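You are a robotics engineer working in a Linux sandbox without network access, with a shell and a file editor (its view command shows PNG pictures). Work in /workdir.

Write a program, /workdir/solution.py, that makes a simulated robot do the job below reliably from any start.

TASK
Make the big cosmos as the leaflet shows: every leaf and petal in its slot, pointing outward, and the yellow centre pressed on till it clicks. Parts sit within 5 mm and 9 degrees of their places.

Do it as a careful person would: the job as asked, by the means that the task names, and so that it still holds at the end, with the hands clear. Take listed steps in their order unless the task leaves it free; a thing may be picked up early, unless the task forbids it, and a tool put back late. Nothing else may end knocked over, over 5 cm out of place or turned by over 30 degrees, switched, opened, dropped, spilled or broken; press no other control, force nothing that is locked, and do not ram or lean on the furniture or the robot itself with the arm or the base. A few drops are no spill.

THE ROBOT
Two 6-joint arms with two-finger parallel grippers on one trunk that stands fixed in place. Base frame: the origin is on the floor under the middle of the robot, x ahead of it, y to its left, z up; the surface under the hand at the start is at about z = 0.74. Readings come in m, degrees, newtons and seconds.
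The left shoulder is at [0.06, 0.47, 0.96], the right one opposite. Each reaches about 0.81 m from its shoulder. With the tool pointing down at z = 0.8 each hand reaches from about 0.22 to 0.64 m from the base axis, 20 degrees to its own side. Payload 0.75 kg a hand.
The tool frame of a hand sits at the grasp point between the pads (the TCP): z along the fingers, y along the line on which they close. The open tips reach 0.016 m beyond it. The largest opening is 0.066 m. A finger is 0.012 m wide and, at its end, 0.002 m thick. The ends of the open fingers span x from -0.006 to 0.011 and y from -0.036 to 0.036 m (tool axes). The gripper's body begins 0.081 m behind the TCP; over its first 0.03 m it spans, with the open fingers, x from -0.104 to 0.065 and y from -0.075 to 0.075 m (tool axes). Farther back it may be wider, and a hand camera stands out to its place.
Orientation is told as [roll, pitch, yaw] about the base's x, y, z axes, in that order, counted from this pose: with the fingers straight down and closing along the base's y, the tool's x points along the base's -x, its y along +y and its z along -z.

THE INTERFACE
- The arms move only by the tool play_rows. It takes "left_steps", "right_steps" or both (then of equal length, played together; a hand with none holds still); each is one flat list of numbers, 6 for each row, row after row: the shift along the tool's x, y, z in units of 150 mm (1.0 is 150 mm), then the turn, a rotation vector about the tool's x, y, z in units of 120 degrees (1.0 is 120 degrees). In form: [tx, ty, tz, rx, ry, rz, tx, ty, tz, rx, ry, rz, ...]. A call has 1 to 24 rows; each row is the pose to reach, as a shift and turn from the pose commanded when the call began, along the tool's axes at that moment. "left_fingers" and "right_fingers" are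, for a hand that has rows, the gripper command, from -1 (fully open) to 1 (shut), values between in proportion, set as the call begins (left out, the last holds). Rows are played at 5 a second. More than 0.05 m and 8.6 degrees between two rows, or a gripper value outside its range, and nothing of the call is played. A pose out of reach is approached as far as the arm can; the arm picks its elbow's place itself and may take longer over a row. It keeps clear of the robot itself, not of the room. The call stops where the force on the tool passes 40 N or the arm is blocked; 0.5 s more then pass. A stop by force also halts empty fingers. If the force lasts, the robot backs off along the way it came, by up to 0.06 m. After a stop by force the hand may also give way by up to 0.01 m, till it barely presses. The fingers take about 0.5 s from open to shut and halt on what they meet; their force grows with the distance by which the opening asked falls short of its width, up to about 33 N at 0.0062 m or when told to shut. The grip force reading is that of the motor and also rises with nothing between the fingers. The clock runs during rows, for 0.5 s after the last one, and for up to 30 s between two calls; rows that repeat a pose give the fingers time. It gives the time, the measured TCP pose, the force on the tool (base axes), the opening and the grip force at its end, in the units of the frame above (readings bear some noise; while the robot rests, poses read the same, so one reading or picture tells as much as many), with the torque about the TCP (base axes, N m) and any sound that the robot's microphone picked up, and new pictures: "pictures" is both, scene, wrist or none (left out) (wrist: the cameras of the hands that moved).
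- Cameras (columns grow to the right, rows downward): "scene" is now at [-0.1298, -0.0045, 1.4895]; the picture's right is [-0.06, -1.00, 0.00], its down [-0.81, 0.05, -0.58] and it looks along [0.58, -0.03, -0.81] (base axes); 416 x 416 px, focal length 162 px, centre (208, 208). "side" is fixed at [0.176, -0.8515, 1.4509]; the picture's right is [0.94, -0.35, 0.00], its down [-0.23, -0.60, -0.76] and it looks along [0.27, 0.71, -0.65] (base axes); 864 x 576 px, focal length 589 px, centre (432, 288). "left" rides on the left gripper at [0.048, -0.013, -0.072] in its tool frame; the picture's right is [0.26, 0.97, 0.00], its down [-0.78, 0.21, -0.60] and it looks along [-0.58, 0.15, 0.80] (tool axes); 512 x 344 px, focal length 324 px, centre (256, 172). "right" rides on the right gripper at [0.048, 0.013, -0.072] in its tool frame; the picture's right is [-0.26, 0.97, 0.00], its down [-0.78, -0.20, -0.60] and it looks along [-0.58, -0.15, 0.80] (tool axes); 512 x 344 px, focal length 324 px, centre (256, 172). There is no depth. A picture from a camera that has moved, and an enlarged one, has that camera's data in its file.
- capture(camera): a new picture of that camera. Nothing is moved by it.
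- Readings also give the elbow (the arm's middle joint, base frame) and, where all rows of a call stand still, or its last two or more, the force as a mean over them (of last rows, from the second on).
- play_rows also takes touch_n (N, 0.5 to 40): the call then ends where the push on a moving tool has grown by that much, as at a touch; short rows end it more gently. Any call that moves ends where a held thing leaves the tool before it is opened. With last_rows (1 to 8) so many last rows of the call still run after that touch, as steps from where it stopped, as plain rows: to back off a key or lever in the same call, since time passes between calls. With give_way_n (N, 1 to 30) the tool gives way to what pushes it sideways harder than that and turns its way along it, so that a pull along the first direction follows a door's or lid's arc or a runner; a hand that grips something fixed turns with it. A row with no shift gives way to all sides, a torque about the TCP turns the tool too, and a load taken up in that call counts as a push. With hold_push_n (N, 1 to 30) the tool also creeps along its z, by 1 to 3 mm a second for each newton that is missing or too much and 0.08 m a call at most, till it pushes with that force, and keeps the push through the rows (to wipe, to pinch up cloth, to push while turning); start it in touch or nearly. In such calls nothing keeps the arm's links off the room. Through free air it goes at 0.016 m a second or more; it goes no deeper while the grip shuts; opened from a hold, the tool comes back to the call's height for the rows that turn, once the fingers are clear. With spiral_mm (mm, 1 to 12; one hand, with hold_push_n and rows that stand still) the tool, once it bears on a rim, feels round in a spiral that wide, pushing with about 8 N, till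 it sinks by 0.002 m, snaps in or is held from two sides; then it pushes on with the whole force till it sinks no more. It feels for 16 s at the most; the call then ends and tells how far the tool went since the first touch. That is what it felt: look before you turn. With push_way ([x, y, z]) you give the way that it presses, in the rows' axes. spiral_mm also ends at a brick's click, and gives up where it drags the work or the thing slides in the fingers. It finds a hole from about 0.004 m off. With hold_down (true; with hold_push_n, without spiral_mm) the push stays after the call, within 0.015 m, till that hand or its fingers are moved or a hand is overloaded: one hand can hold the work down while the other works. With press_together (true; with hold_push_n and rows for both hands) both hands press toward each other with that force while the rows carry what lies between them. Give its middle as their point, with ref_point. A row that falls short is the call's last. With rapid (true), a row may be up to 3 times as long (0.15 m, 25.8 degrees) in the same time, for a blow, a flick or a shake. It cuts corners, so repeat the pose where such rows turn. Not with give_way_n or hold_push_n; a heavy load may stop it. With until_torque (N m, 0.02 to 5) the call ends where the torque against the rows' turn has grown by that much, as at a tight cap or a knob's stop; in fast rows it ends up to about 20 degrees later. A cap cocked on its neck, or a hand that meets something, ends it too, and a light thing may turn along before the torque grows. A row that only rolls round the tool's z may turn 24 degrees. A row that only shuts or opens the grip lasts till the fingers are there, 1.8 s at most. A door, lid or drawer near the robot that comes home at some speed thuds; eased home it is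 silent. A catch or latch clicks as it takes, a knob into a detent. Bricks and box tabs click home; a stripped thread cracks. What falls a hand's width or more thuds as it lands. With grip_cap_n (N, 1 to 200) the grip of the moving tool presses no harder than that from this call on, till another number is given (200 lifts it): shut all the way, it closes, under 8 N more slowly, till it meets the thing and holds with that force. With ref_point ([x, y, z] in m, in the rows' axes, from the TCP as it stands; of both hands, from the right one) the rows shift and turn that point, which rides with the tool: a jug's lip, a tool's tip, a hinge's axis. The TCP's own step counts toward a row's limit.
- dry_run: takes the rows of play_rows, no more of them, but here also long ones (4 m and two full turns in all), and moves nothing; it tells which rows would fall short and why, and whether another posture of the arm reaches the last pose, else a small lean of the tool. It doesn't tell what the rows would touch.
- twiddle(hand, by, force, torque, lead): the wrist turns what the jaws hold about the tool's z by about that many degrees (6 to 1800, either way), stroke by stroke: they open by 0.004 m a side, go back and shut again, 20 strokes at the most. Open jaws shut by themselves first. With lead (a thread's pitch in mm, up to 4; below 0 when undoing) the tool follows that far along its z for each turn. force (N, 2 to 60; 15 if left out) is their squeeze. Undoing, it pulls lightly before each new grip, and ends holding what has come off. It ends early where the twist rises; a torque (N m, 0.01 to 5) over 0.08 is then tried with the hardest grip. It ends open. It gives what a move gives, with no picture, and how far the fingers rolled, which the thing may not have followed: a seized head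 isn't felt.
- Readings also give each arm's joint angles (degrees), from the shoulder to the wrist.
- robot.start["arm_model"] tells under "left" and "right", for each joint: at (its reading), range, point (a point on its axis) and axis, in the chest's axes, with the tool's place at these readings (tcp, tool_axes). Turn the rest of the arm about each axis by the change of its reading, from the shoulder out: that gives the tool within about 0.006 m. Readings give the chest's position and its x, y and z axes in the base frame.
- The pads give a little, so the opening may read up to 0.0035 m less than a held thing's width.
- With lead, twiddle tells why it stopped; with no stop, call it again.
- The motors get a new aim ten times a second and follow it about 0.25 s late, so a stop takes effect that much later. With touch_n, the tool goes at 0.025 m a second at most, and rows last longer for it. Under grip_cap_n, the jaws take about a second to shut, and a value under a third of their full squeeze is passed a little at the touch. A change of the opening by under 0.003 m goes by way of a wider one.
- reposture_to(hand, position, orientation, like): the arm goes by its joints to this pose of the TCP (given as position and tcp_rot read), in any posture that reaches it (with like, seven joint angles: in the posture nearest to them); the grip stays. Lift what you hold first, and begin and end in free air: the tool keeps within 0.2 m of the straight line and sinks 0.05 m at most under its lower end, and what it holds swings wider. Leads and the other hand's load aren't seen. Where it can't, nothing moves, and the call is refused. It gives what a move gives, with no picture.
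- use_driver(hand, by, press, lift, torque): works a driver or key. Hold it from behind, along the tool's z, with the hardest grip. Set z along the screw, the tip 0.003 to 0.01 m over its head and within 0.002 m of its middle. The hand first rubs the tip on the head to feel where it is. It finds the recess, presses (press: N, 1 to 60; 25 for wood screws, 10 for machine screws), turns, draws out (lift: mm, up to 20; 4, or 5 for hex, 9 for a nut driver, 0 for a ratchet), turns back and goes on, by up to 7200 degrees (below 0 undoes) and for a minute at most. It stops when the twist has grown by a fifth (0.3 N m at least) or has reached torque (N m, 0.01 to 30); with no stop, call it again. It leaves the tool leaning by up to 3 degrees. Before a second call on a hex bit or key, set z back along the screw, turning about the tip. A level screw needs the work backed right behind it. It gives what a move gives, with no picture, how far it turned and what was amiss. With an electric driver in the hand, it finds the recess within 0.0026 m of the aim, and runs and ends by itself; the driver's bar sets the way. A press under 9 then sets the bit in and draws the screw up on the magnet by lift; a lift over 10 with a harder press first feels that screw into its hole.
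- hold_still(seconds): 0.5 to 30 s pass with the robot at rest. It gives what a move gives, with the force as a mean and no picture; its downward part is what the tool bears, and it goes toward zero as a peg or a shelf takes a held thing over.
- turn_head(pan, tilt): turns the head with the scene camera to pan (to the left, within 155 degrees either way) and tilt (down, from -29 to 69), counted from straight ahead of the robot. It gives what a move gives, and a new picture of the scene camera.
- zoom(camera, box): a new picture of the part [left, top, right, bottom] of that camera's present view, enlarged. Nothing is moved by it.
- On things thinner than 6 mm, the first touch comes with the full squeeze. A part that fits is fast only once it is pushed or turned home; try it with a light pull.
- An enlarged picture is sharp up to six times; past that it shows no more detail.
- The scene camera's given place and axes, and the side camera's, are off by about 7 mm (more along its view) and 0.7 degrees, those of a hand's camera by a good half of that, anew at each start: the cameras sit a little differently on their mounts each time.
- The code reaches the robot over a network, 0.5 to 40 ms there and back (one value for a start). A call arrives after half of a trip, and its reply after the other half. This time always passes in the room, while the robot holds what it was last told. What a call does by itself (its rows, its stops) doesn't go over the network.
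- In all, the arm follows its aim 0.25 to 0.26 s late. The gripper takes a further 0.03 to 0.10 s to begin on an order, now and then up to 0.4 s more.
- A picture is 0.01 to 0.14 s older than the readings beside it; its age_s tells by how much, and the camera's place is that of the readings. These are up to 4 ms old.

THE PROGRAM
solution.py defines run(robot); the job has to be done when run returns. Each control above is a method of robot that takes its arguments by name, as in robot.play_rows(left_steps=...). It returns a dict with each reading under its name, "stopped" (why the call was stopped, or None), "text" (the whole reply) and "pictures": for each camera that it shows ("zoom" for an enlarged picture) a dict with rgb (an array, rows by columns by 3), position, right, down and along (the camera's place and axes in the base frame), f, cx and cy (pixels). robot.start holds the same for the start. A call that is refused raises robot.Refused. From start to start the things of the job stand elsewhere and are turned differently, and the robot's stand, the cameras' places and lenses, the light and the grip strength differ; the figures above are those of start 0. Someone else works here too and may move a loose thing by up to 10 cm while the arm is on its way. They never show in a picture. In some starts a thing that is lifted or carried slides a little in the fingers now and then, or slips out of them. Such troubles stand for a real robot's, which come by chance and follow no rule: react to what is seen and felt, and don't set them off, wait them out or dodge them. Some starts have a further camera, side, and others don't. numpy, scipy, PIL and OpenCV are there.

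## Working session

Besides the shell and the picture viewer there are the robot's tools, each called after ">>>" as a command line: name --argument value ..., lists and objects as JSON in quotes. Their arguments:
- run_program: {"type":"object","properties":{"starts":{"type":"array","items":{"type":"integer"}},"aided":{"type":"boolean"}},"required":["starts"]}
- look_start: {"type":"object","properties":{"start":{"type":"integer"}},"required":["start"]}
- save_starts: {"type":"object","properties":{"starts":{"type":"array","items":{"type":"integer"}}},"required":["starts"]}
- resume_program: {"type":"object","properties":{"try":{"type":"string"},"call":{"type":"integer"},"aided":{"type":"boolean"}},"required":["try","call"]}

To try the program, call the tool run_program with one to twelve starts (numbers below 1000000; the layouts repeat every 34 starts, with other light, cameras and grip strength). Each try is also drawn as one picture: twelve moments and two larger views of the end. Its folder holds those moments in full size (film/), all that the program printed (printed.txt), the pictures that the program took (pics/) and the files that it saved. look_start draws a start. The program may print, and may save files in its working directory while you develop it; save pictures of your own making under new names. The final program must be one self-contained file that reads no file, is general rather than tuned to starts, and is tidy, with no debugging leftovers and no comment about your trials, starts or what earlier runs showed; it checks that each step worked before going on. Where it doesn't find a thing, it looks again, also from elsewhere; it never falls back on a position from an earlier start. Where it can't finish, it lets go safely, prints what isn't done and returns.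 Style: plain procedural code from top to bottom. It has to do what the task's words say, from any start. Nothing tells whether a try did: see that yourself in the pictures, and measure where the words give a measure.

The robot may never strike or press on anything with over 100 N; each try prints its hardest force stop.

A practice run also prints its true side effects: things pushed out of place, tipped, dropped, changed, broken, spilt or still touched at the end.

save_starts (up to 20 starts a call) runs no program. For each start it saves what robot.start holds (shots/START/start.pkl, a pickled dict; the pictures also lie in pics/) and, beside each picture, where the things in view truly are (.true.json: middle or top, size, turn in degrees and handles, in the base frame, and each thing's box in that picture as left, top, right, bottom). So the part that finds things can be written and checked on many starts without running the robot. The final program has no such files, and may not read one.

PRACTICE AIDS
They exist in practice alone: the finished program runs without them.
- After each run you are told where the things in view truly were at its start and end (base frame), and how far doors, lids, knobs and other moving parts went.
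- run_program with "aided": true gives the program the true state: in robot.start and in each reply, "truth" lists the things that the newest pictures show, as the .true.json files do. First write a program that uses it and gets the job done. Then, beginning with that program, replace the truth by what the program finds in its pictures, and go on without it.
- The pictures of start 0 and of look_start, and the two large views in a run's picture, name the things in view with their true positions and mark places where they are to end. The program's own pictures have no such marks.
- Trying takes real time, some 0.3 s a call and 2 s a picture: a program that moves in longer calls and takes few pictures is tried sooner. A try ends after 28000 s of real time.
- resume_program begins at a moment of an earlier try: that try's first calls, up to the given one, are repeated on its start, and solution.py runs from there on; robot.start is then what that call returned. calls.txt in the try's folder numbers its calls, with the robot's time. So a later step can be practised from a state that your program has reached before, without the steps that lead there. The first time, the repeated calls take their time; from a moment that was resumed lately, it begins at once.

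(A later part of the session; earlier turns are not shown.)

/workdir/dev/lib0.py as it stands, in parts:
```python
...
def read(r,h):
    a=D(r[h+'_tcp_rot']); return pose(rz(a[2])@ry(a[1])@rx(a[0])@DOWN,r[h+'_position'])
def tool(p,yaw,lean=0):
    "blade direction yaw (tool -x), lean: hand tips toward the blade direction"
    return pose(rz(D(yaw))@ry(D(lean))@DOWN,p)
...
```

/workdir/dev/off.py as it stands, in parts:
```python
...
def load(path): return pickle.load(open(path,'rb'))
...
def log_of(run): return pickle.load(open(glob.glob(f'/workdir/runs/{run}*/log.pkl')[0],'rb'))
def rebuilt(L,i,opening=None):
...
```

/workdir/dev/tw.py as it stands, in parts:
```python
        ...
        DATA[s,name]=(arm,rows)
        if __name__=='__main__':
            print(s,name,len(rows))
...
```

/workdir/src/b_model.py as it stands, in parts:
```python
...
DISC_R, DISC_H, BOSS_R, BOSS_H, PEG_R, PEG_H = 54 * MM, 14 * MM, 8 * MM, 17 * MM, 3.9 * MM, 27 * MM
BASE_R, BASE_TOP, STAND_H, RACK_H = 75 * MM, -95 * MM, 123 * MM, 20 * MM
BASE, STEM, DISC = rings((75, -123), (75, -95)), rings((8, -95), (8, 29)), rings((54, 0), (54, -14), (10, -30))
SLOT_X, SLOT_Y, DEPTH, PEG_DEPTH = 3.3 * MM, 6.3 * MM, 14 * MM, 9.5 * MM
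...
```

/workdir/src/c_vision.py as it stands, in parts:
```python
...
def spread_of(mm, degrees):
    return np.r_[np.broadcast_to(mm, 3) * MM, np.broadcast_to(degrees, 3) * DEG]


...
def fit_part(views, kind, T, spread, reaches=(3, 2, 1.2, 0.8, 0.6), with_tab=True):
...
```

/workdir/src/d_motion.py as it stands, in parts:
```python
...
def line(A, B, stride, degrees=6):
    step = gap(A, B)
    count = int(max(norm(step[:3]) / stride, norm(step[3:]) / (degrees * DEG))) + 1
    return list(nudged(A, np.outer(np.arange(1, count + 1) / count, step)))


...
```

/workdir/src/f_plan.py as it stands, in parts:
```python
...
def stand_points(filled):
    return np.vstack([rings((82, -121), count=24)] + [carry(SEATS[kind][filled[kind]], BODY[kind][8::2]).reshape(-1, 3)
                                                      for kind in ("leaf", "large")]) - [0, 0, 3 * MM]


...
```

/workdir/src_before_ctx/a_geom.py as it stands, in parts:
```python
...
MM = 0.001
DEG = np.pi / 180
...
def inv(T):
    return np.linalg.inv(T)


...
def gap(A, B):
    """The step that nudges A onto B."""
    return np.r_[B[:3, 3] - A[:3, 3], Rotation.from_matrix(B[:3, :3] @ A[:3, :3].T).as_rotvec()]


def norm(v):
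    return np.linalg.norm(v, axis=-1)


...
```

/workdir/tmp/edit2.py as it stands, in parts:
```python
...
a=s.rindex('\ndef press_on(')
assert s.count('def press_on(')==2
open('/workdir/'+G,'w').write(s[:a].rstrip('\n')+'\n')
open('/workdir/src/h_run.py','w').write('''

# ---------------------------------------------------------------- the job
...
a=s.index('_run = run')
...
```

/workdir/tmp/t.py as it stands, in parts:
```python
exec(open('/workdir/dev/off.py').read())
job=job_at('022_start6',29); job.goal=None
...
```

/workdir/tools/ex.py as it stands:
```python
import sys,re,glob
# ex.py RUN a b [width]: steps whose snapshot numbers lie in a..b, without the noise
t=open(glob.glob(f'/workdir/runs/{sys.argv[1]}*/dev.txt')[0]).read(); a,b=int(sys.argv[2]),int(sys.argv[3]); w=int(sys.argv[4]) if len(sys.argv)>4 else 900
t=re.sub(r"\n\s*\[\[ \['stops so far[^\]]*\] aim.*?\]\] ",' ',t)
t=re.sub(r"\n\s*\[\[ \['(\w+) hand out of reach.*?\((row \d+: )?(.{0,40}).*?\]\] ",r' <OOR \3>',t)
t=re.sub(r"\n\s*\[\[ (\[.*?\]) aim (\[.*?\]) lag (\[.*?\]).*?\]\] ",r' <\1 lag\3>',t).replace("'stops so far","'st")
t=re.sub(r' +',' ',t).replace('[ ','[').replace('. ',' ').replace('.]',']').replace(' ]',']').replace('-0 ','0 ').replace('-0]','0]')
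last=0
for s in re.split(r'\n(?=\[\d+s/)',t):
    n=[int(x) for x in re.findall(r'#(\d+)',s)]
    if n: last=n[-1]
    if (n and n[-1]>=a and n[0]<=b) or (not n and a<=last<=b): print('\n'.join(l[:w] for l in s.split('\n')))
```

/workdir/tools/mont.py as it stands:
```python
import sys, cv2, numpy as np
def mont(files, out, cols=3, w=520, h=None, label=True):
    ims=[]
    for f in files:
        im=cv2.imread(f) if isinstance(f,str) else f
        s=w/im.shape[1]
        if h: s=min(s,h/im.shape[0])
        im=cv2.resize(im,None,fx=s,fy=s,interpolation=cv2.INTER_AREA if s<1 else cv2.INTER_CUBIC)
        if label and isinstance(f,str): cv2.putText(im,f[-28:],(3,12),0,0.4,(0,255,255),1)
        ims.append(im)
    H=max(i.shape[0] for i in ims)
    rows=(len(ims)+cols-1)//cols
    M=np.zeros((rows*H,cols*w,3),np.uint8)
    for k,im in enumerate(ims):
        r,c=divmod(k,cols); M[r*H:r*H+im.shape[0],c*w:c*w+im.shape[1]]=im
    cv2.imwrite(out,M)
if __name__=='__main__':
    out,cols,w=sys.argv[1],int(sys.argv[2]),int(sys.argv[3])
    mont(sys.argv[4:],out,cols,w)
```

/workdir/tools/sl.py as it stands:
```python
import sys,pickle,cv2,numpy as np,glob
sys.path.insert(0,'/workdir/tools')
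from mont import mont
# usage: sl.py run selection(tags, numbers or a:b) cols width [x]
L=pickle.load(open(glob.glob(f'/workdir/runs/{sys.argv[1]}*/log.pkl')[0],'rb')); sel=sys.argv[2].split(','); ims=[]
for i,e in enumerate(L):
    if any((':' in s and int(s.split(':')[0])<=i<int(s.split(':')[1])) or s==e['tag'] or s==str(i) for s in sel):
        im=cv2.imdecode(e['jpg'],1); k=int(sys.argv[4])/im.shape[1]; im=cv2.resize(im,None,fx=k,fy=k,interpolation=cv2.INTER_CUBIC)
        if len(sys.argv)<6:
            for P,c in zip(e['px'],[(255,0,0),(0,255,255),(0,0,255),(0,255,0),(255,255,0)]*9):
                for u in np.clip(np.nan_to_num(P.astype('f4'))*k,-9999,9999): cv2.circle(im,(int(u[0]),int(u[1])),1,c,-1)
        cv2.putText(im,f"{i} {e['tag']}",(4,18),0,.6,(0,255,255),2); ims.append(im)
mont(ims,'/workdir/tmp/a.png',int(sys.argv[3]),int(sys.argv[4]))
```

View /workdir/tmp/a.png

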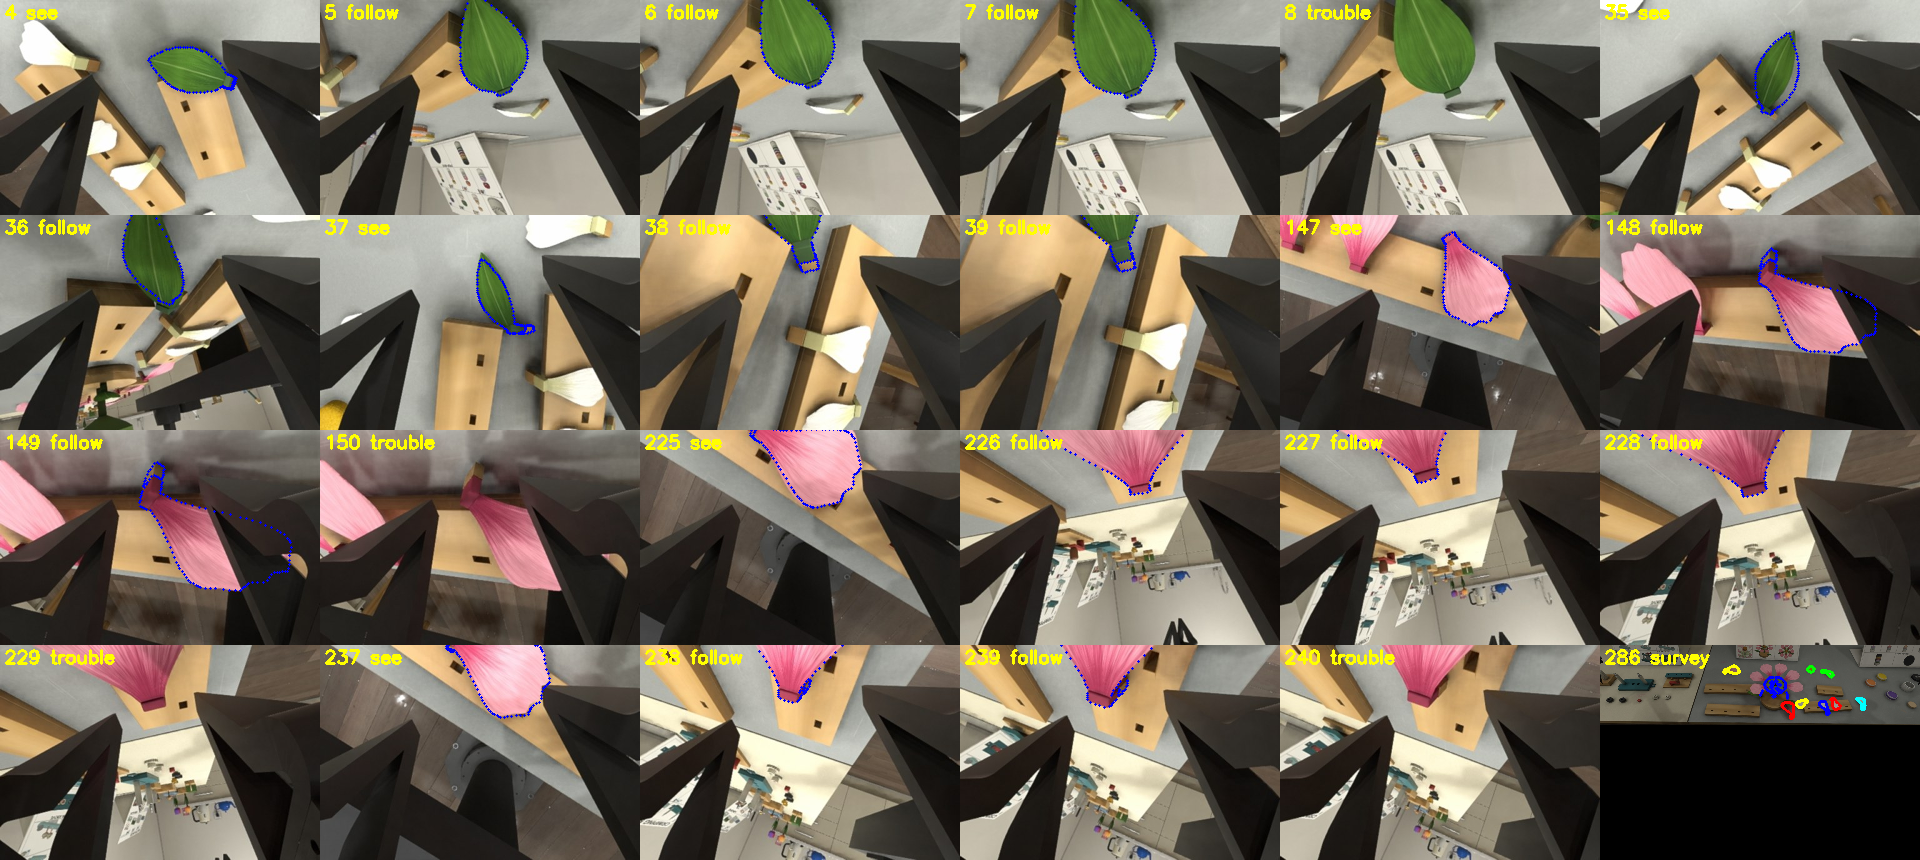

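```bash
cd /workdir && python tools/ex.py 025_start0 45 135 330 | grep -v "^\[.*SET DOWN\|SURVEY" | sed 's/held #[0-9]* /h/g; s/stand #[0-9]* /s/g' | cut -c1-330 | head -48
```

```text
[290s/189] TAKE left large [259 89] tilt29 grip -24[-2 0 20] askew0 cost1.02 w0.443 s0.86 tr2.11 [1.7 9.8 1.1 0] tw[0.6 -0.7 2] see #44 [1.01] [4 0 -2 0 -2 0] fol #45 0.94 [0 0 0 0 0 0] fol #46 0.88 [0 0 0 0 0 0] at [0 0.4 0.3] shut10.8 h0.86 -24[-0.8 0.1 18.4] d [0.6 0 -1.7 0.3] @143
[345s/243] TAKE left small [379 -9] tilt46 grip -78[2.5 0 18.4] askew0 cost1.22 w0.545 see #48 [] [3 -1 2 0 -2 0] fol #49 0.51 [-1 0 -3 0 0 0] fol #50 0.82 [-1 -1 0 0 0 0] at [-0.3 -1 -0.5] shut11.1 h0.63 -77[3.8 0.1 19.9] d [2.3 0.1 -1.4 -1.5] @162
[394s/285] SLIDE to [357 -20] 15 s1.0 tr2.69 [-1.1 4.3 3.9 0] tw[3.2 0.3 1.8] s0.98 tr2.17 [-0.2 -3.1 -3.7 -0.1] tw[3.2 0 1.8] at [0.2 0.5 -0.5] shut15.5 
[462s/324] TAKE left large [282 343] tilt20 grip -24[-2 0 20] askew0 cost0.03 w0.249 see #55 [0.82] [1 0 0 1 -1 0] fol #56 0.97 [0 1 -2 0 0 0] fol #57 0.91 [0 0 -1 0 0 0] at [0.4 0.6 0.1] shut10.8 h0.87 -24[-2.6 -0.3 19.2] d [-0.4 0.6 -0.5 0.4] @203
[491s/356] INSERT large 6 w0.544 h0.8 d [0.7 -0.4 -1.2 0.3] s0.99 tr2.23 [-3.2 0.6 3.2 0.1] tw[0.2 -0.8 2.1] h0.76 d [1.3 -0.2 -0.7 3.6] s0.96 [0 -0.5 0.4 0] 
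 PUSH from [-2.3 0.4 7.9] T[-0.5 0.1 10.2 0 1 1] sunk [-0.5 0.9 -2] 1x h0.48 d [-0.7 0.2 0.2 -2.2] => True [1 0.4 -15] T[-1.9 -0.5 -9 0 2 0] s0.96 [0 -0.6 -0.3 0.3] SEAT #66 [0.96, 0.46, 0.38, 0.33] proud -0.2 T[-0.7 -0.9 2.5 0 4 0] @224
[526s/377] TAKE left large [298 448] tilt28 grip -24[-2 0 20] askew0 cost0.05 w0.262 see #67 [0.99] [1 1 -1 1 0 0] fol #68 0.9 [0 0 0 0 0 0] fol #69 0.9 [0 0 -2 0 0 0] at [-0.7 -0.7 -0.3] shut10.6 h0.97 -25[0.1 0.6 17.7] d [0.4 -0.3 -3.4 0.8] @236
[546s/393] INSERT large 7 w0.541 h0.93 d [0.4 -0.2 -0.7 0.1] s0.97 tr1.91 [0.8 1 -0.4 0] tw[0.5 -0.7 2.1] h0.8 d [-0.2 0.4 1.1 2.2] s0.95 [0 -0.3 0.4 0] 
 PUSH from [0.9 1.2 6.6] T[1.6 1.3 9.2 0 1 0] sunk [0 0 -0.4] 3x => False [0.6 -0.2 -0.6] T[-1.2 0.2 7.5 0 4 0] h0.76 d [-0.1 0.2 0.5 0.6] s0.92 [0.1 -0.2 -0.2 0] 
 PUSH from [0.4 1.7 9.1] T[-2 1.9 13.8 0 3 0] sunk [-1.8 0.5 -2.5] 7x h0.61 d [-8.6 -1.7 -7.2 3.3] => False [3.4 -2.2 -4.2] T[-2.9 -0.9 -6.5 0 4 0] 
[613s/434] TAKE left large [481 304] tilt3 grip -24[-2 0 20] askew0 cost0.08 w0.379 see #80 [0.85, 0.45] [-1 0 4 1 2 0] fol #81 0.98 [1 0 -4 -1 -2 0] fol #82 0.99 [1 0 -1 0 0 0] at [0 1.3 -0.1] shut11.0 h0.83 -25[1.9 0.7 17.5] d [2.5 -0.3 -4.1 0.9] @287
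[634s/453] INSERT large 0 w0.564 h0.84 d [-0.1 0.1 0.1 0.2] s0.95 tr2.03 [0.3 1.2 0.1 0] tw[0.6 -0.6 2.1] h0.76 d [-0.2 0.2 0.7 0.4] s0.91 [-0.2 -1 0.2 0.1] 
 PUSH from [1.2 0.5 7.9] T[2.8 0.7 10.2 0 1 0] sunk [-0.7 -0.6 1] 2x => False [0.4 -1.9 0.8] T[0.7 -0.3 5.8 0 3 -1] h0.8 d [0 0.1 0.3 0.6] s0.95 [0.1 0.4 0.2 -0.2] 
 PUSH from [0.8 -0.5 8.9] T[1.2 -0.1 13 0 2 0] sunk [-0.7 1.3 1.6] 3x => False [0.5 0.7 -0.1] T[0.3 0.8 5 0 2 -1] h0.8 d [0.1 0.2 0.1 0.8] s0.6 [0.1 0.2 -0.2 0.1] 
 PUSH from [2 0.5 11.9] T[2.4 1.4 16 0 2 -1] sunk [1.3 -1 0.3] 7x => False [2 -1.2 0.3] T[1.3 -0.5 6.5 0 4 -1] h0.88 d [-0.1 0 0.3 0.2] s0.58 [-0.1 -0.2 0.4 0.1] 
 PUSH from [0.5 2.6 8.1] T[0.5 3.8 12.8 0 3 -1] sunk [-2.2 0 -4.5] 4x h0.52 d [-0.7 0 0.1 -2.1] => True [-0.9 -0.7 -14.1] T[-2.3 0.3 -8.2 0 3 -1] s0.96 [0.8 -0.6 0 -0.6] SEAT #100 [0.98, 0.35, 0.35, 0.37] proud -0.2 T[-0.5 1.6 2.5 0 4 0] @347
[711s/495] TAKE left large [456 167] tilt3 grip -24[-2 0 20] askew0 cost0.08 w0.433 see #101 [0.93] [0 0 3 0 0 0] fol #102 0.97 [0 1 -2 1 1 0] fol #103 0.98 [2 -1 -1 0 0 0] at [0.2 -0.9 0.6] shut11.2 h0.78 -24[-1.3 -0.2 19.8] d [1 0.2 0 -0.3] @359
[733s/513] INSERT large 5 w0.568 h0.8 d [1 -0.3 -1.5 0.6] s0.94 tr2.21 [-1 -0.2 -0.1 -0.1] tw[0.5 -0.6 2.2] h0.76 d [1.3 -0.4 -0.7 3.8] s0.84 [-0.4 -0.5 0.9 0] 
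 PUSH from [-2.4 1.1 5] T[-3.6 1.5 12.8 0 3 1] sunk [-0.5 0 2.4] 2x h0.4 d [-1.9 0.8 -4.2 -0.1] => False [-0.7 1.3 -9.5] T[-2.9 -0.1 -6.5 0 4 -1] 
[805s/552] TAKE left large [326 292] tilt27 grip -24[-2 0 20] askew0 cost0.03 w0.309 see #112 [0.94] [-2 -1 -9 5 1 -1] fol #113 0.88 [1 2 9 -5 0 0] fol #114 0.9 [0 -1 0 0 0 0] fol #115 0.93 [0 1 -2 1 0 0] at [0.3 0.4 -0.8] shut10.6 h0.86 -25[0.6 0.6 17.3] d [2.2 -0.6 -4.6 1.7] @404
[831s/578] INSERT large 7 w0.544 h0.76 d [0.2 0 -0.2 0] s0.91 tr1.84 [0.9 0.1 -1.7 0.3] tw[0.4 -0.7 2.2] h0.76 d [-0.1 0.5 1.8 3.3] s0.92 [0 -0.3 0.4 0] 
 PUSH from [-0.1 1 6.3] T[0.7 0.8 9.2 0 1 0] sunk [-0.9 0.3 -1.9] 2x h0.44 d [-1.3 0.1 0.3 -3.5] => True [1.2 0.3 -14.9] T[-1.7 0.4 -8.2 0 3 1] s0.95 [0.3 0.4 -0.1 0] SEAT #124 [0.98, 0.94, 0.29, 0.39] proud -0.3 T[-0.7 -0.6 2.5 0 4 0] @426
[867s/598] TAKE left large [469 237] tilt3 grip -34[-1.5 0 20] askew0 cost0.13 w0.371 see #125 [0.98] [-1 -1 2 -1 -1 0] <[] lag[0.1 0.3 0.7 3.6 -0.6 -3.9]>fol #126 0.95 [1 2 0 2 1 0] fol #127 0.97 [1 0 -1 0 0 0] at [-0.5 0 -0.8] shut10.9 h0.82 -33[-1.4 0 22] d [-0.2 0.2 1.5 -1.6] @441
[893s/622] INSERT large 5 w0.559 h0.74 d [-0.4 0.3 1.5 -0.6] s0.86 tr2.01 [-1.3 -0.2 1 -0.1] tw[0.4 -0.6 2.2] h0.76 d [-0.7 0.1 -1.2 1.6] s0.78 [-0.2 -0.8 -0.1 0.1] 
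 PUSH from [-2.6 -0.1 9.5] T[-3.8 -1.3 12 0 2 -1] sunk [-0.3 -0.1 -1.4] 7x h0.52 d [0.6 -0.1 0.4 -1.1] => True [1.6 0.3 -16.5] T[-0.2 -0.3 -12.5 0 0 -1] s0.77 [0.2 0 0.2 0.2] SEAT #136 [0.92, 0.57, 0.42, 0.37] proud -0.4 T[-0.7 0.1 2.5 0 4 1] @468
```

```bash
cd /workdir && python tools/ex.py 025_start0 70 90 2000 | grep -o "held #[0-9]* [0-9.]*" | tr '\n' ' '; python tools/sl.py 025_start0 71,73,76,84,86,88 3 640; cat tools/pushes.py | head -30
```

```text
held #70 0.97 held #71 0.93 held #73 0.8 held #76 0.76 held #79 0.61 held #83 0.83 held #84 0.84 held #86 0.76 held #89 0.8 held #92 0.8 held #95 0.88 held #98 0.52 import sys,glob,re,numpy as np,cv2
V=lambda s:np.array(s.split(),float)
R={}
for d in sorted(sum((glob.glob(f'/workdir/runs/{a}*/dev.txt') for a in sys.argv[1:]),[])):
    for s in re.split(r'\n(?=\[\d+s/)',open(d).read()):
        m=re.match(r'\S+ INSERT (\w+)',s)
        if not m: continue
        for p in re.findall(r'PUSH from \[([^\]]*)\] T\[([^\]]*)\].*?sunk \[([^\]]*)\].*?=> (\w+)',s,re.S):
            b,t,k=V(p[0]),V(p[1]),V(p[2])
            if abs(t[:2]-b[:2]).max()<6: R.setdefault(m[1],[]).append([*(t[:3]-b),*(k+t[:3]-b)[:2],*k[:2],*t[3:],p[3]=='True'])
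im=np.full((400,1600,3),255,'u1')
for n,(k,r) in enumerate(R.items()):
    r=np.array(r); print(k,len(r),'ok',r[:,-1].mean().round(2),'bias',r[:,:3].mean(0).round(1),'sd',r[:,:3].std(0).round(1),'aim err',r[:,5:7].mean(0).round(1),r[:,5:7].std(0).round(1),'rot',r[:,7:10].mean(0).round(1))
    for g in range(-4,5): cv2.line(im,(400*n+200+45*g,20),(400*n+200+45*g,380),(200,200,200) if g else (0,0,0)); cv2.line(im,(400*n+20,200+45*g),(400*n+380,200+45*g),(200,200,200) if g else (0,0,0))
    cv2.putText(im,k,(400*n+5,15),0,.6,(0,0,0))
    for x in r: cv2.circle(im,(int(400*n+200+45*x[3]),int(200-45*x[4])),4,(0,160,0) if x[-1] else (0,0,255),-1)
cv2.imwrite('/workdir/tmp/a.png',im)
```

View /workdir/tmp/a.png

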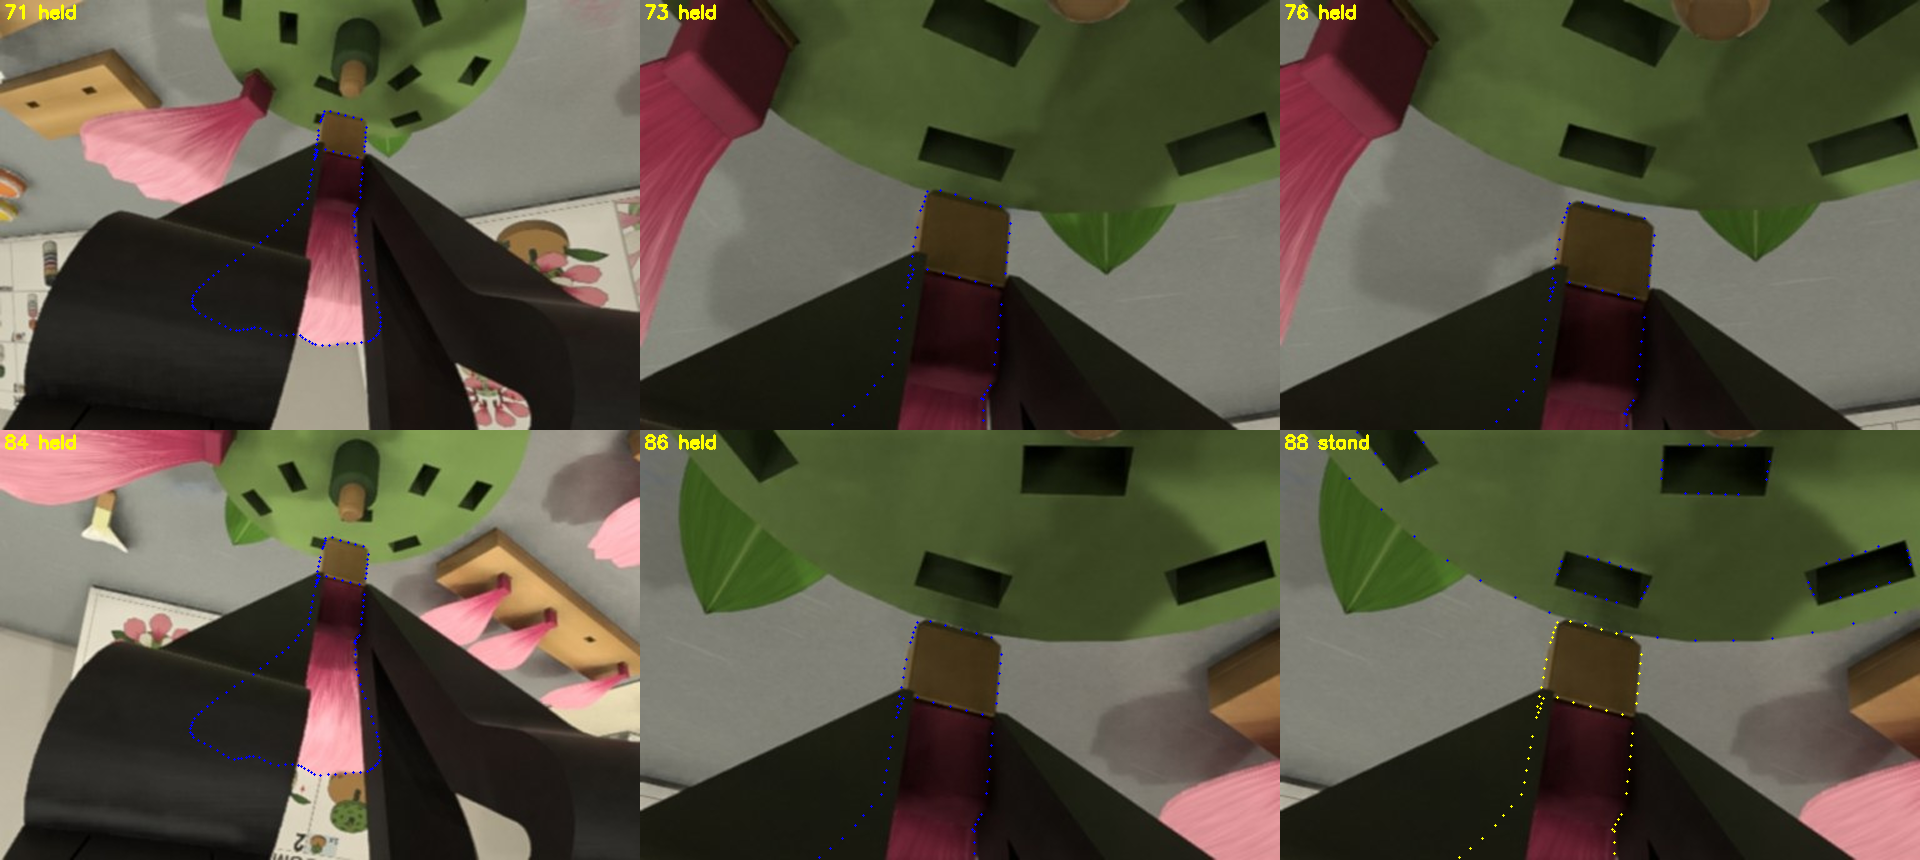

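```bash
cd /workdir && sed -i 's/75 \* MM, -95 \* MM, 123 \* MM, 20 \* MM/75 * MM, -95 * MM, 125 * MM, 20 * MM/; s/rings((75, -123), (75, -95))/rings((75, -125), (75, -95))/' src/b_model.py && sed -i 's/rings((82, -121), count=24)/rings((82, -123), count=24)/' src/f_plan.py && cat > dev/t_held_cases.py <<'EOF'
exec(open('/workdir/dev/off.py').read())
import re
V=lambda s:np.array(s.split(),float)
C=[]
for d in sorted(glob.glob('/workdir/runs/02[25]*/dev.txt')):
    run=d.split('/')[-2]; L=log_of(run)
    for s in re.split(r'\n(?=\[\d+s/)',open(d).read()):
        m=re.match(r'\S+ INSERT (large|small)',s)
        if not m: continue
        s=re.sub(r"\n\s*\[\[.*?\]\] ",' ',s); kind=m[1]
        for k,p in enumerate(re.finditer(r'held #(\d+) [^#]*stand #(\d+) (\S+)[^#]*?PUSH from \[([^\]]*)\] T\[([^\]]*)\].*?sunk \[([^\]]*)\].*?=> (\w+)',s,re.S)):
            i,j=int(p[1]),int(p[2]); t=V(p[5]); t[2]-=2
            C.append(dict(run=run,kind=kind,k=k,b=V(p[4]),t=t,sunk=V(p[6]),ok=p[7]=='True',smet=float(p[3]),i=i,L={0:L[i],1:L[j-1],2:L[j]}))
            for n in (1,2): C[-1]['L'][n]=dict(C[-1]['L'][n],tint=L[i]['tint'],opening=L[i]['opening'])
pickle.dump(C,open('/workdir/tmp/held_cases.pkl','wb')); print(len(C))
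EOF
python dev/t_held_cases.py; cat > dev/t_held.py <<'EOF'
exec(open('/workdir/dev/off.py').read())
C=load('/workdir/tmp/held_cases.pkl')
OFF={'large':(42.5,23.3),'small':(24.3,27.7)}
def truth_err(c):
    H=c['L'][0]['held']; e=c['L'][0]; eye=(inv(e['tool']@H)@e['T'])[:3,3]; los=-eye/norm(eye); t=c['t']; a,h=OFF[c['kind']]; p=t[4]*DEG
    cands=[t[:3]+np.array([h*(np.sin(p)-np.sin(p*f)),0,-a*(np.sin(p)-np.sin(p*f))]) for f in (1,0.5,0,-.5,-1)]
    E=[x-c['b'] for x in cands]; perp=np.array([los[2],0,-los[0]])
    k=min(range(5),key=lambda k:abs(E[k]@perp)+.15*norm(E[k])+.3*(k%4>0))
    return E[k],los,t[4]*(1,.5,0,-.5,-1)[k]
def prep(c):
    c['wide'],c['zoom']=rebuilt(c['L'],1),rebuilt(c['L'],2); c['e'],c['los'],c['p']=truth_err(c)
    return c
C=[prep(c) for c in C]; C=[c for c in C if norm(c['e'])<7]
def report(name,est):
    R=[]
    for c in C:
        H=c['L'][0]['held']; N,met=est(c); N=inv(c['wide'].tool)@N
        d=gap(np.eye(4),inv(H)@N); R.append([*(c['e']-d[:3]/MM),c['p']-d[4]/DEG,met])
    R=np.array(R); out=name
    for kind in OFF:
        m=np.array([c['kind']==kind for c in C]); out+=f' | {kind} n{m.sum()} mean {R[m].mean(0).round(2)} sd {R[m].std(0).round(2)}'
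    runs=sorted({c['run'] for c in C})
    print(out,'\n    x by run',np.array([np.mean([r[0] for r,c in zip(R,C) if c['run']==u]) for u in runs]).round(1)); return R
np.set_printoptions(precision=2)
room=spread_of((1,.3,1),(.6,2,.6))
def F(views,k=1,reaches=(2,1.2,.8,.5,.4)): return lambda c: fit_part([c[v] for v in views],c['kind'],c['wide'].tool@c['L'][0]['prior'],k*room,reaches)
if __name__=='__main__':
    report('as run',lambda c:(c['wide'].tool@c['L'][0]['held'],0))
    report('prior',lambda c:(c['wide'].tool@c['L'][0]['prior'],0))
    report('wide',F(['wide'])); report('zoom',F(['zoom'])); report('joint',F(['wide','zoom'])); report('joint x2.5',F(['wide','zoom'],2.5))
EOF
python dev/t_held.py
```

```text
121
as run | large n86 mean [ 1.22  0.17 -0.37 -1.09  0.  ] sd [1.24 0.75 1.18 3.06 0.  ] | small n19 mean [ 1.32 -0.28 -0.8   0.21  0.  ] sd [1.28 0.78 1.32 1.64 0.  ] 
    x by run [1.7 0.7 1.  1.6 1.7 1.5 1.3 1.  0.7]
prior | large n86 mean [ 1.04  0.19 -0.7   0.58  0.  ] sd [1.13 0.77 1.16 3.35 0.  ] | small n19 mean [ 0.92 -0.35 -1.03  1.14  0.  ] sd [1.08 0.77 1.37 2.16 0.  ] 
    x by run [1.1 0.9 0.9 1.4 1.9 1.2 1.1 0.8 0.6]
wide | large n86 mean [ 0.88  0.16 -0.58  0.72  0.84] sd [1.15 0.78 1.23 3.   0.11] | small n19 mean [ 1.2  -0.39 -1.22  0.82  0.84] sd [1.21 0.81 1.33 1.99 0.08] 
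    x by run [1.3 0.8 0.7 1.2 1.6 1.1 1.2 0.4 0.5]
zoom | large n86 mean [ 1.23  0.18 -0.57 -0.33  0.72] sd [1.11 0.77 1.2  2.94 0.09] | small n19 mean [ 1.31 -0.29 -0.86  0.3   0.77] sd [1.29 0.78 1.22 1.71 0.11] 
    x by run [1.6 0.9 1.4 1.5 2.1 1.3 1.3 0.7 0.9]
joint | large n86 mean [ 0.95  0.16 -0.58  0.55  0.86] sd [1.13 0.78 1.27 3.11 0.09] | small n19 mean [ 1.31 -0.34 -1.19  0.87  0.84] sd [1.3  0.79 1.37 1.91 0.08] 
    x by run [1.5 1.  0.9 1.2 1.8 1.1 1.3 0.3 0.5]
joint x2.5 | large n86 mean [ 1.08  0.13 -0.66  0.41  0.86] sd [1.36 0.8  1.5  3.17 0.08] | small n19 mean [ 1.92 -0.33 -1.58  0.36  0.82] sd [1.89 0.81 1.51 2.23 0.08] 
    x by run [1.7 1.  1.3 1.3 1.5 1.4 1.3 0.2 1.2]
```

```bash
cd /workdir && cat > dev/t_held2.py <<'EOF'
__name__='x'; exec(open('/workdir/dev/t_held.py').read())
im=np.full((400,1600,3),255,'u1')
for n,(kind,est) in enumerate([(k,e) for k in OFF for e in (None,F(['wide','zoom']))]):
    for g in range(-4,5): cv2.line(im,(400*n+200+45*g,20),(400*n+200+45*g,380),(200,200,200) if g else (0,0,0)); cv2.line(im,(400*n+20,200+45*g),(400*n+380,200+45*g),(200,200,200) if g else (0,0,0))
    cv2.putText(im,kind+(' joint' if est else ' as run'),(400*n+5,15),0,.6,(0,0,0))
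    for c in C:
        if c['kind']!=kind: continue
        x=c['sunk'].copy()
        if est: x+=gap(np.eye(4),inv(c['L'][0]['held'])@inv(c['wide'].tool)@est(c)[0])[:3]/MM
        cv2.circle(im,(int(400*n+200+45*x[0]),int(200-45*x[1])),5 if c['k']==0 else 3,(0,160,0) if c['ok'] else (0,0,255),-1)
cv2.imwrite('/workdir/tmp/a.png',im)
EOF
python dev/t_held2.py; grep -ho "sunk [^x]*x" runs/025*/dev.txt | grep -o "[0-9]*x" | sort | uniq -c | tr '\n' ' '
```

```text
      2 0x      10 1x      22 2x      16 3x       9 4x       7 5x       4 6x      12 7x       2 8x 
```

View /workdir/tmp/a.png

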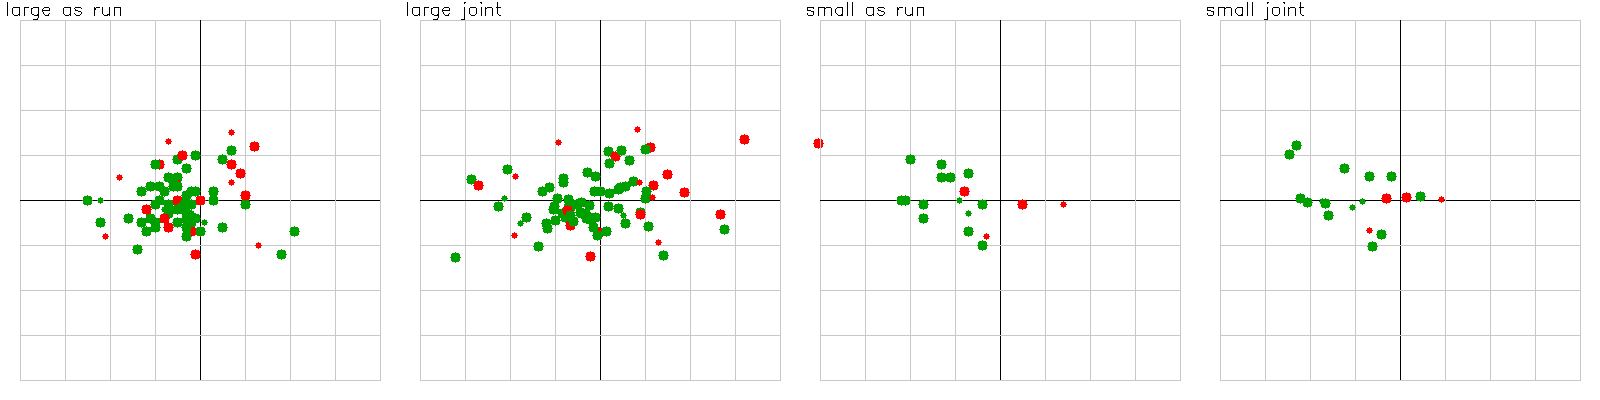

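```bash
cd /workdir && f() { python tools/ex.py $1 $2 $3 $4 | grep -v "^\[.*SET DOWN\|SURVEY\|TAKE" | sed 's/held #/h/g; s/stand #/s/g' | cut -c1-$4; }; f 025_start0 138 262 200 | head -42; f 025_start1 200 246 260; f 025_start7 44 46 300; f 025_start7 93 95 300;  f 025_start7 228 238 300
```

```text
[961s/667] INSERT large 4 w0.582 h141 0.93 d [-0.3 0.2 0.4 -0.2] s142 0.88 tr2.10 [1.8 0.9 0 -0.2] tw[0.8 -0.8 2.4] h143 0.76 d [4 0.1 -0.1 14.3] s145 0.96 [-1.3 -0.1 -0.1 0] 
 PUSH from [0.8 0.5 9.2] T[-6.5 1.2 32.5 0 14 0] sunk [-1.2 -0.2 -0.9] 2x => False [-1.5 0.1 -1.1] T[-8.7 0.5 22.5 0 14 0] h146 0.72 d [-1.5 0.2 1.4 -2.8] s148 0.97 [0.2 -0.2 0.7 -0.2] 
 PUSH from [2.3 0.1 6.9] T[-6.7 0.2 30.5 0 14 0] sunk [-0.5 0.4 -2.6] 2x h149 0.6 d [-3.4 0.1 0.2 -11.9] => False [2.1 0.4 -9.4] T[-7.9 0.5 10.1 0 11 0] h150 0.68 d [0.7 0 -0.4 1.2] s1
 PUSH from [1 0.6 13] T[-5.5 3.7 16 0 2 0] sunk [0.4 -0.6 -0.4] 4x => False [0.1 0.4 -1] T[-6.1 4.6 2.2 0 1 -1] h153 0.68 d [1.2 -0.3 0 4.4] s155 0.3 [0.3 -0.2 0.5 0] 
 PUSH from [-1.8 -0.8 7.5] T[-7.6 3.8 13 0 2 -1] sunk [-1.5 -0.2 -1.4] 3x => False [-2 1.3 -1.5] T[-10.4 5.3 9.3 0 5 0] <[] lag[-0.2 0.5 -2.5 -0.4 0.9 -0.1]>h156 0.64 d [-1.2 0.3 0.1 -4.1] stand 
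 PUSH from [-1.1 0.1 5.5] T[-8.7 5.2 11.8 0 3 0] sunk [-0.3 1.9 -1.3] 1x => False [-0.5 2.9 -1.4] T[-7.9 7.9 4 0 2 -1] h159 0.68 d [0.5 -0.4 -1.3 -0.8] s161 0.29 [0.2 0.3 0.4 0.2] 
 PUSH from [-0.8 -1.1 4.4] T[-7.8 4.8 9.8 0 3 -1] sunk [-0.5 -2.1 1.9] 1x => False [-0.7 -1.3 -1] T[-6.3 2.8 2.2 0 1 0] h162 0.72 d [0.3 -0.2 -0.4 0.4] s164 0.26 [-0.3 -0.4 -0.4 0.2] 
 PUSH from [-1.1 -1.6 10.6] T[-6.7 2.8 12 0 2 0] sunk [2.8 0.6 0] 3x => False [2 1.9 -0.2] T[-3.4 7.4 2.2 0 1 0] h165 0.68 d [0 0 -0.2 -0.3] s167 0.2 [-0.3 0.5 -1.6 0] 
 PUSH from [-1.1 -0.4 9.1] T[-6.3 4.8 10 0 2 0] sunk [-3.4 0.8 1.7] 7x => False [-3.3 1.1 1.4] T[-7.9 5.2 2.2 0 1 0] 
[1143s/776] INSERT large 2 w0.571 h172 1.0 d [0.5 -0.2 -0.8 0.5] s173 0.89 tr1.88 [-5.9 4.1 0.2 -0.8] tw[0.9 -0.2 2.6] h174 0.68 d [1.4 -0.4 -0.3 4.1] s176 0.92 [-0.7 -0.9 0.2 -0
 PUSH from [-2.6 -2.8 11] T[-0.1 -2.3 12.2 0 1 0] sunk [-2.5 0 -2.2] 4x h177 0.58 d [-20.5 4 4.8 -2.3] => True [18.9 4.2 -14.2] T[-2.8 0 -6.5 0 4 0] s178 0.97 [0.4 0.2 0.5 0.1] SEAT #179 [0
[1205s/813] INSERT large 3 w0.573 h184 0.96 d [0.1 -0.1 -0.1 -0.1] s185 0.98 tr1.99 [-0.3 0.2 -1 0] tw[0.2 -0.2 2.5] h186 0.76 d [2.6 0 -0.7 5] s188 0.97 [-0.2 -0.4 1.1 -0.1] 
 PUSH from [-2.1 0.3 8.7] T[-1.2 0.3 10.3 0 5 -1] sunk [-1 -0.1 -1.7] 0x h189 0.56 d [-0.1 0 0 -0.8] => True [-1.8 -0.1 -14] T[-0.6 -1.1 -10.8 0 1 0] <[] lag[0.1 -2.4 4.5 -0.6 -2.8 0.3]>s19
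[1281s/868] INSERT large 1 w0.580 h196 0.96 d [0.5 -0.1 -0.8 1] s197 0.98 tr1.97 [0 0.4 -1.1 0.2] tw[0.8 -0.3 2.6] h198 0.72 d [-1.1 0.8 5.5 6.5] s200 0.9 [-0.6 -0.1 -0.4 -0.1] 
 PUSH from [1.2 0.8 6] T[-4.7 0.8 21.9 0.1 7 -1] sunk [-0.4 1 -1.6] 1x h201 0.6 d [-14.5 3.4 2 -4.4] => False [16 3 -12.4] T[-4.7 0 0.9 0 7 0] 
[1355s/917] INSERT large 4 w0.582 h206 0.84 d [-0.1 -0.1 0 -0.1] s207 0.92 tr1.93 [-0.1 -0.3 0.4 0] tw[0.4 -0.4 2.5] h208 0.52 d [0 0 0 0.2] s210 0.82 [0.3 -0.3 0.2 -0.2] 
[1481s/987] INSERT large 1 w0.579 h216 0.84 d [0.3 0 -0.2 0.2] s217 0.99 tr1.94 [0.4 0.8 -0.3 0.1] tw[0.7 -0.3 2.5] <[] lag[-0.2 -4.3 4 -0.2 -3 -0.2]>
[1536s/1022] INSERT large 4 w0.579 <[] lag[-0.4 -3 5.4 -0.1 -3.2 0.5]>h222 0.96 d [0.2 -0.2 -0.1 0] s223 0.88 tr1.97 [-0.8 -0.4 0.3 0.1] tw[0.1 -0.1 2.3] h224 0.64 d [-0.1 0.1 0.4 0.3]
 PUSH from [-0.1 -2.5 5.3] T[1.2 -1.9 7.5 0 0 0] sunk [-0.4 -0.1 -2.8] 3x h227 0.56 d [0.1 0 -0.2 -0.3] => True [-0.4 0.1 -14.2] T[-0.5 -0.4 -12.5 0 0 1] s228 0.91 [0 -0.2 -0.3 0] SEAT #229
[1619s/1069] INSERT large 1 w0.576 <[] lag[-0.5 -3.3 4.4 0.8 -3.3 -0.1]>h234 0.96 d [0.4 -0.3 -0.7 0.5] s235 0.98 tr1.73 [0.3 0.5 0.5 -0.1] tw[1 -0.1 2.6] h236 0.76 d [4.7 -1.2 -1.6 14
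 PUSH from [-2.5 -1.1 11.9] T[-6.6 -0.6 32.7 0.1 13 -1] sunk [-0.3 0.1 0.7] 2x => False [-0.4 -0.6 0.6] T[-5 -0.2 21.7 0 13 0] h239 0.58 d [3 -1 -2.3 8.1] s241 0.96 [0.2 0 0.2 0.1] 
 PUSH from [-3.4 -1.9 12] T[-4.4 -1.1 31.7 0 13 0] sunk [-0.2 0 1.2] 2x h242 0.48 d [-20.6 4 7.1 -21.1] => False [28.7 0.6 -8.5] T[0.3 -2.9 21.2 0 22 0] <[] lag[-1 -4.6 4.8 0.4 -3.4 -2.3]>
[1754s/1145] INSERT large 1 w0.585 <[] lag[-1.2 -3.9 6.6 0.8 -4.2 -0.7]>h248 0.96 d [0.5 0.1 -0.8 0.4] s249 0.98 tr1.82 [0.1 -0.2 0 0.1] tw[0.4 -0.6 2.4] h250 0.68 d [-0.6 0.1 1 -0.3] 
 PUSH from [0.8 0.9 6.1] T[1.1 0.8 7.2 0 1 -1] sunk [-0.9 0.3 -1.4] 2x h253 0.52 d [0.7 0.7 -1.5 0.7] => True [-2.2 -0.3 -12.1] T[0.4 -1.1 -12.5 0 0 -1] s254 1.0 [0.2 -0.2 1.1 0.1] SEAT #25
[1857s/1202] INSERT small 2 w0.564 <[] lag[0 -5.2 9.6 -0.1 -5.5 -0.8]>h261 0.94 d [0 0.1 -0.2 0.2] s262 0.99 tr1.70 [-1.9 0.5 -2.3 -0.1] tw[3.3 -0.1 1.7] h263 0.76 d [-0.4 -0.3 1.7 1.1
 PUSH from [2.2 0.1 8.7] T[1.5 -0.4 10.4 0 1 -1] sunk [-1.3 0.8 0.9] 5x h266 0.76 d [-0.9 0.1 0.2 -2.8] => True [-0.1 0.1 -13.7] T[-1.9 -0.8 -10.1 0 2 -1] s267 1.0 [-0.2 0.2 0 -0.1] SEAT #2
[1327s/957] INSERT small 4 w0.582 h203 0.66 d [0.2 0.2 -0.2 -0.1] 
 !! the stand is not where it was seen [0.98] {'stand': 0.4, 'part': 0.55, 'track': 0.99} #204
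[1362s/970] INSERT small 4 w0.583 h206 0.72 d [-1 -0.5 1.7 -0.4] 
 !! the stand is not where it was seen [0.76, 0.59] {'stand': 0.49, 'part': 0.51, 'track': 1.12} #207
[1415s/994] INSERT small 4 w0.582 h209 0.75 d [-0.1 -0.1 0.3 -0.3] s210 0.63 tr1.12 [8.6 -0.9 4.6 -2.3] tw[-1.5 -0.5 1.3] h211 0.88 d [1.5 0.5 -2.1 2.6] s213 0.27 [-3.1 -0.5 3.1 0.2] 
 PUSH from [0.6 0.8 4.6] T[3.4 -0.8 11.3 0.1 5 -2] sunk [-0.7 -2.2 -4.2] 7x => False [-0.4 1.8 -4.2] T[1.6 -1.4 1.9 0 2 -2] h214 0.76 d [0.8 0 -0.3 1] s216 0.3 [-0.9 0.5 0.9 -0.4] 
 PUSH from [0.6 -1.5 7.1] T[3.3 -3.7 12.9 0 2 -2] sunk [-0.7 -0.3 0.6] 3x h217 0.48 d [-1.6 0 -0.4 -1.2] => True [-1.6 2.5 -13.3] T[-0.3 -0.7 -7.1 0.1 2 -3] s218 0.36 [0.1 0.9 -2.5 0] SEAT #219 [0.75, 0.31, 0.29, 0.22] proud -0.4 T[-0.2 -1.2 2.8 0 4
 !! no small part can be taken as things stand [0.77, 0.61] {'stand': 0.36, 'part': 0.22, 'track': 1.12} #220
[1533s/1053] SLIDE to [419 75] -67 s222 1.0 tr1.01 [-2.9 -2.5 0.5 -0.2] tw[2.4 -1.3 0.6] s223 0.95 tr0.65 [-0.8 1.4 -0.4 0.2] tw[2.6 -0.5 0.5] at [-0.9 -0.2 -1] shut15.6 
[1643s/1126] INSERT small 1 w0.581 h229 0.71 d [0.5 0.3 -0.7 0.2] s230 0.82 tr0.70 [2.6 -1.6 2.5 -0.5] tw[2 0.2 0.3] h231 0.82 d [0.4 0.1 -0.7 0.6] s233 0.71 [1.4 0 0.3 0] 
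 PUSH from [-2.6 0.9 9.5] T[-0.4 0 10 0 0 0] sunk [-2.2 0 0.1] 3x h234 0.36 d [0 -0.4 -0.4 0.2] => True [-1.2 0.4 -11.9] T[0.1 0 -11.6 0 1 -1] s235 0.72 [-1.4 0.1 0.2 0] SEAT #236 [0.45, 0.39, 0.2, 0.21] proud 0.3 T[-0.4 -0.8 1.8 0 4 0]
[1743s/1182] INSERT centre 0 w0.582 h243 1.0 d [0.1 0 0.3 0.4] 
 !! the stand is not where it was seen [0.76] {'stand': 0.16, 'part': 1.0, 'track': 0.54} #244
[1774s/1194] INSERT centre 0 w0.580 h246 1.0 d [0.1 0.1 -0.2 0.6] 
 !! the stand is not where it was seen [0.6] {'stand': 0.24, 'part': 1.0, 'track': 0.6} #247
 !! the stand is not where it was seen [0.59] {'stand': 0.21, 'part': 0.19, 'track': 0.78} #46
[739s/548] INSERT large 3 w0.501 h94 0.79 d [-0.1 -0.1 0.5 -0.1] 
 !! the stand is not where it was seen [1.0] {'stand': 0.57, 'part': 0.79, 'track': 1.57} #95
[1805s/1263] INSERT small 0 w0.553 h229 0.86 d [0.4 -0.4 1.6 1.9] 
 !! the stand is not where it was seen [1.01, 0.54] {'stand': 0.56, 'part': 0.83, 'track': 1.04} #230
[1852s/1282] INSERT small 3 w0.556 h232 0.9 d [0.6 0.1 -0.3 -0.2] 
 !! the stand is not where it was seen [0.99, 0.58] {'stand': 0.54, 'part': 0.9, 'track': 1.31} #233
[1894s/1304] INSERT small 0 w0.553 h235 0.86 d [-0.1 -0.1 -0.3 0.4] 
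 !! the stand is not where it was seen [0.99, 0.58] {'stand': 0.44, 'part': 0.86, 'track': 0.99} #236
[1937s/1326] INSERT small 3 w0.556 h238 0.93 d [0.2 0.1 0.1 -0.2] s239 0.79 tr1.23 [-0.1 0.4 7.1 -0.5] tw[-0.4 -1.5 3] h240 1.0 d [0 0.1 -0.4 -0.6] s242 0.68 [0 -0.6 -1.8 0.2] 
 PUSH from [-1.5 -0.4 11.2] T[-3.5 -0.6 15.3 0 3 0] sunk [-0.8 0.2 -2.8] 2x => False [0.1 1.9 -3.2] T[-2.6 1.4 1.3 0 3 0] h243 1.0 d [0.2 -0.3 -0.3 0.4] s245 0.4 [0.8 -1.7 -1.2 0] 
 PUSH from [-1.6 1.1 11.5] T[-2.3 2.1 14.8 0 4 0] sunk [-0.9 0 -1.8] 8x h246 0.76 d [1 -0.1 0.2 0.2] => True [-0.3 0.8 -16] T[-1 0.6 -11.2 0 4 0] s247 0.76 [1.8 -0.4 -1.3 0] SEAT #248 [0.88, 0.69, 0.42, 0.38] proud 0.4 T[-1 0.6 2.8 0 4 0] @875
```

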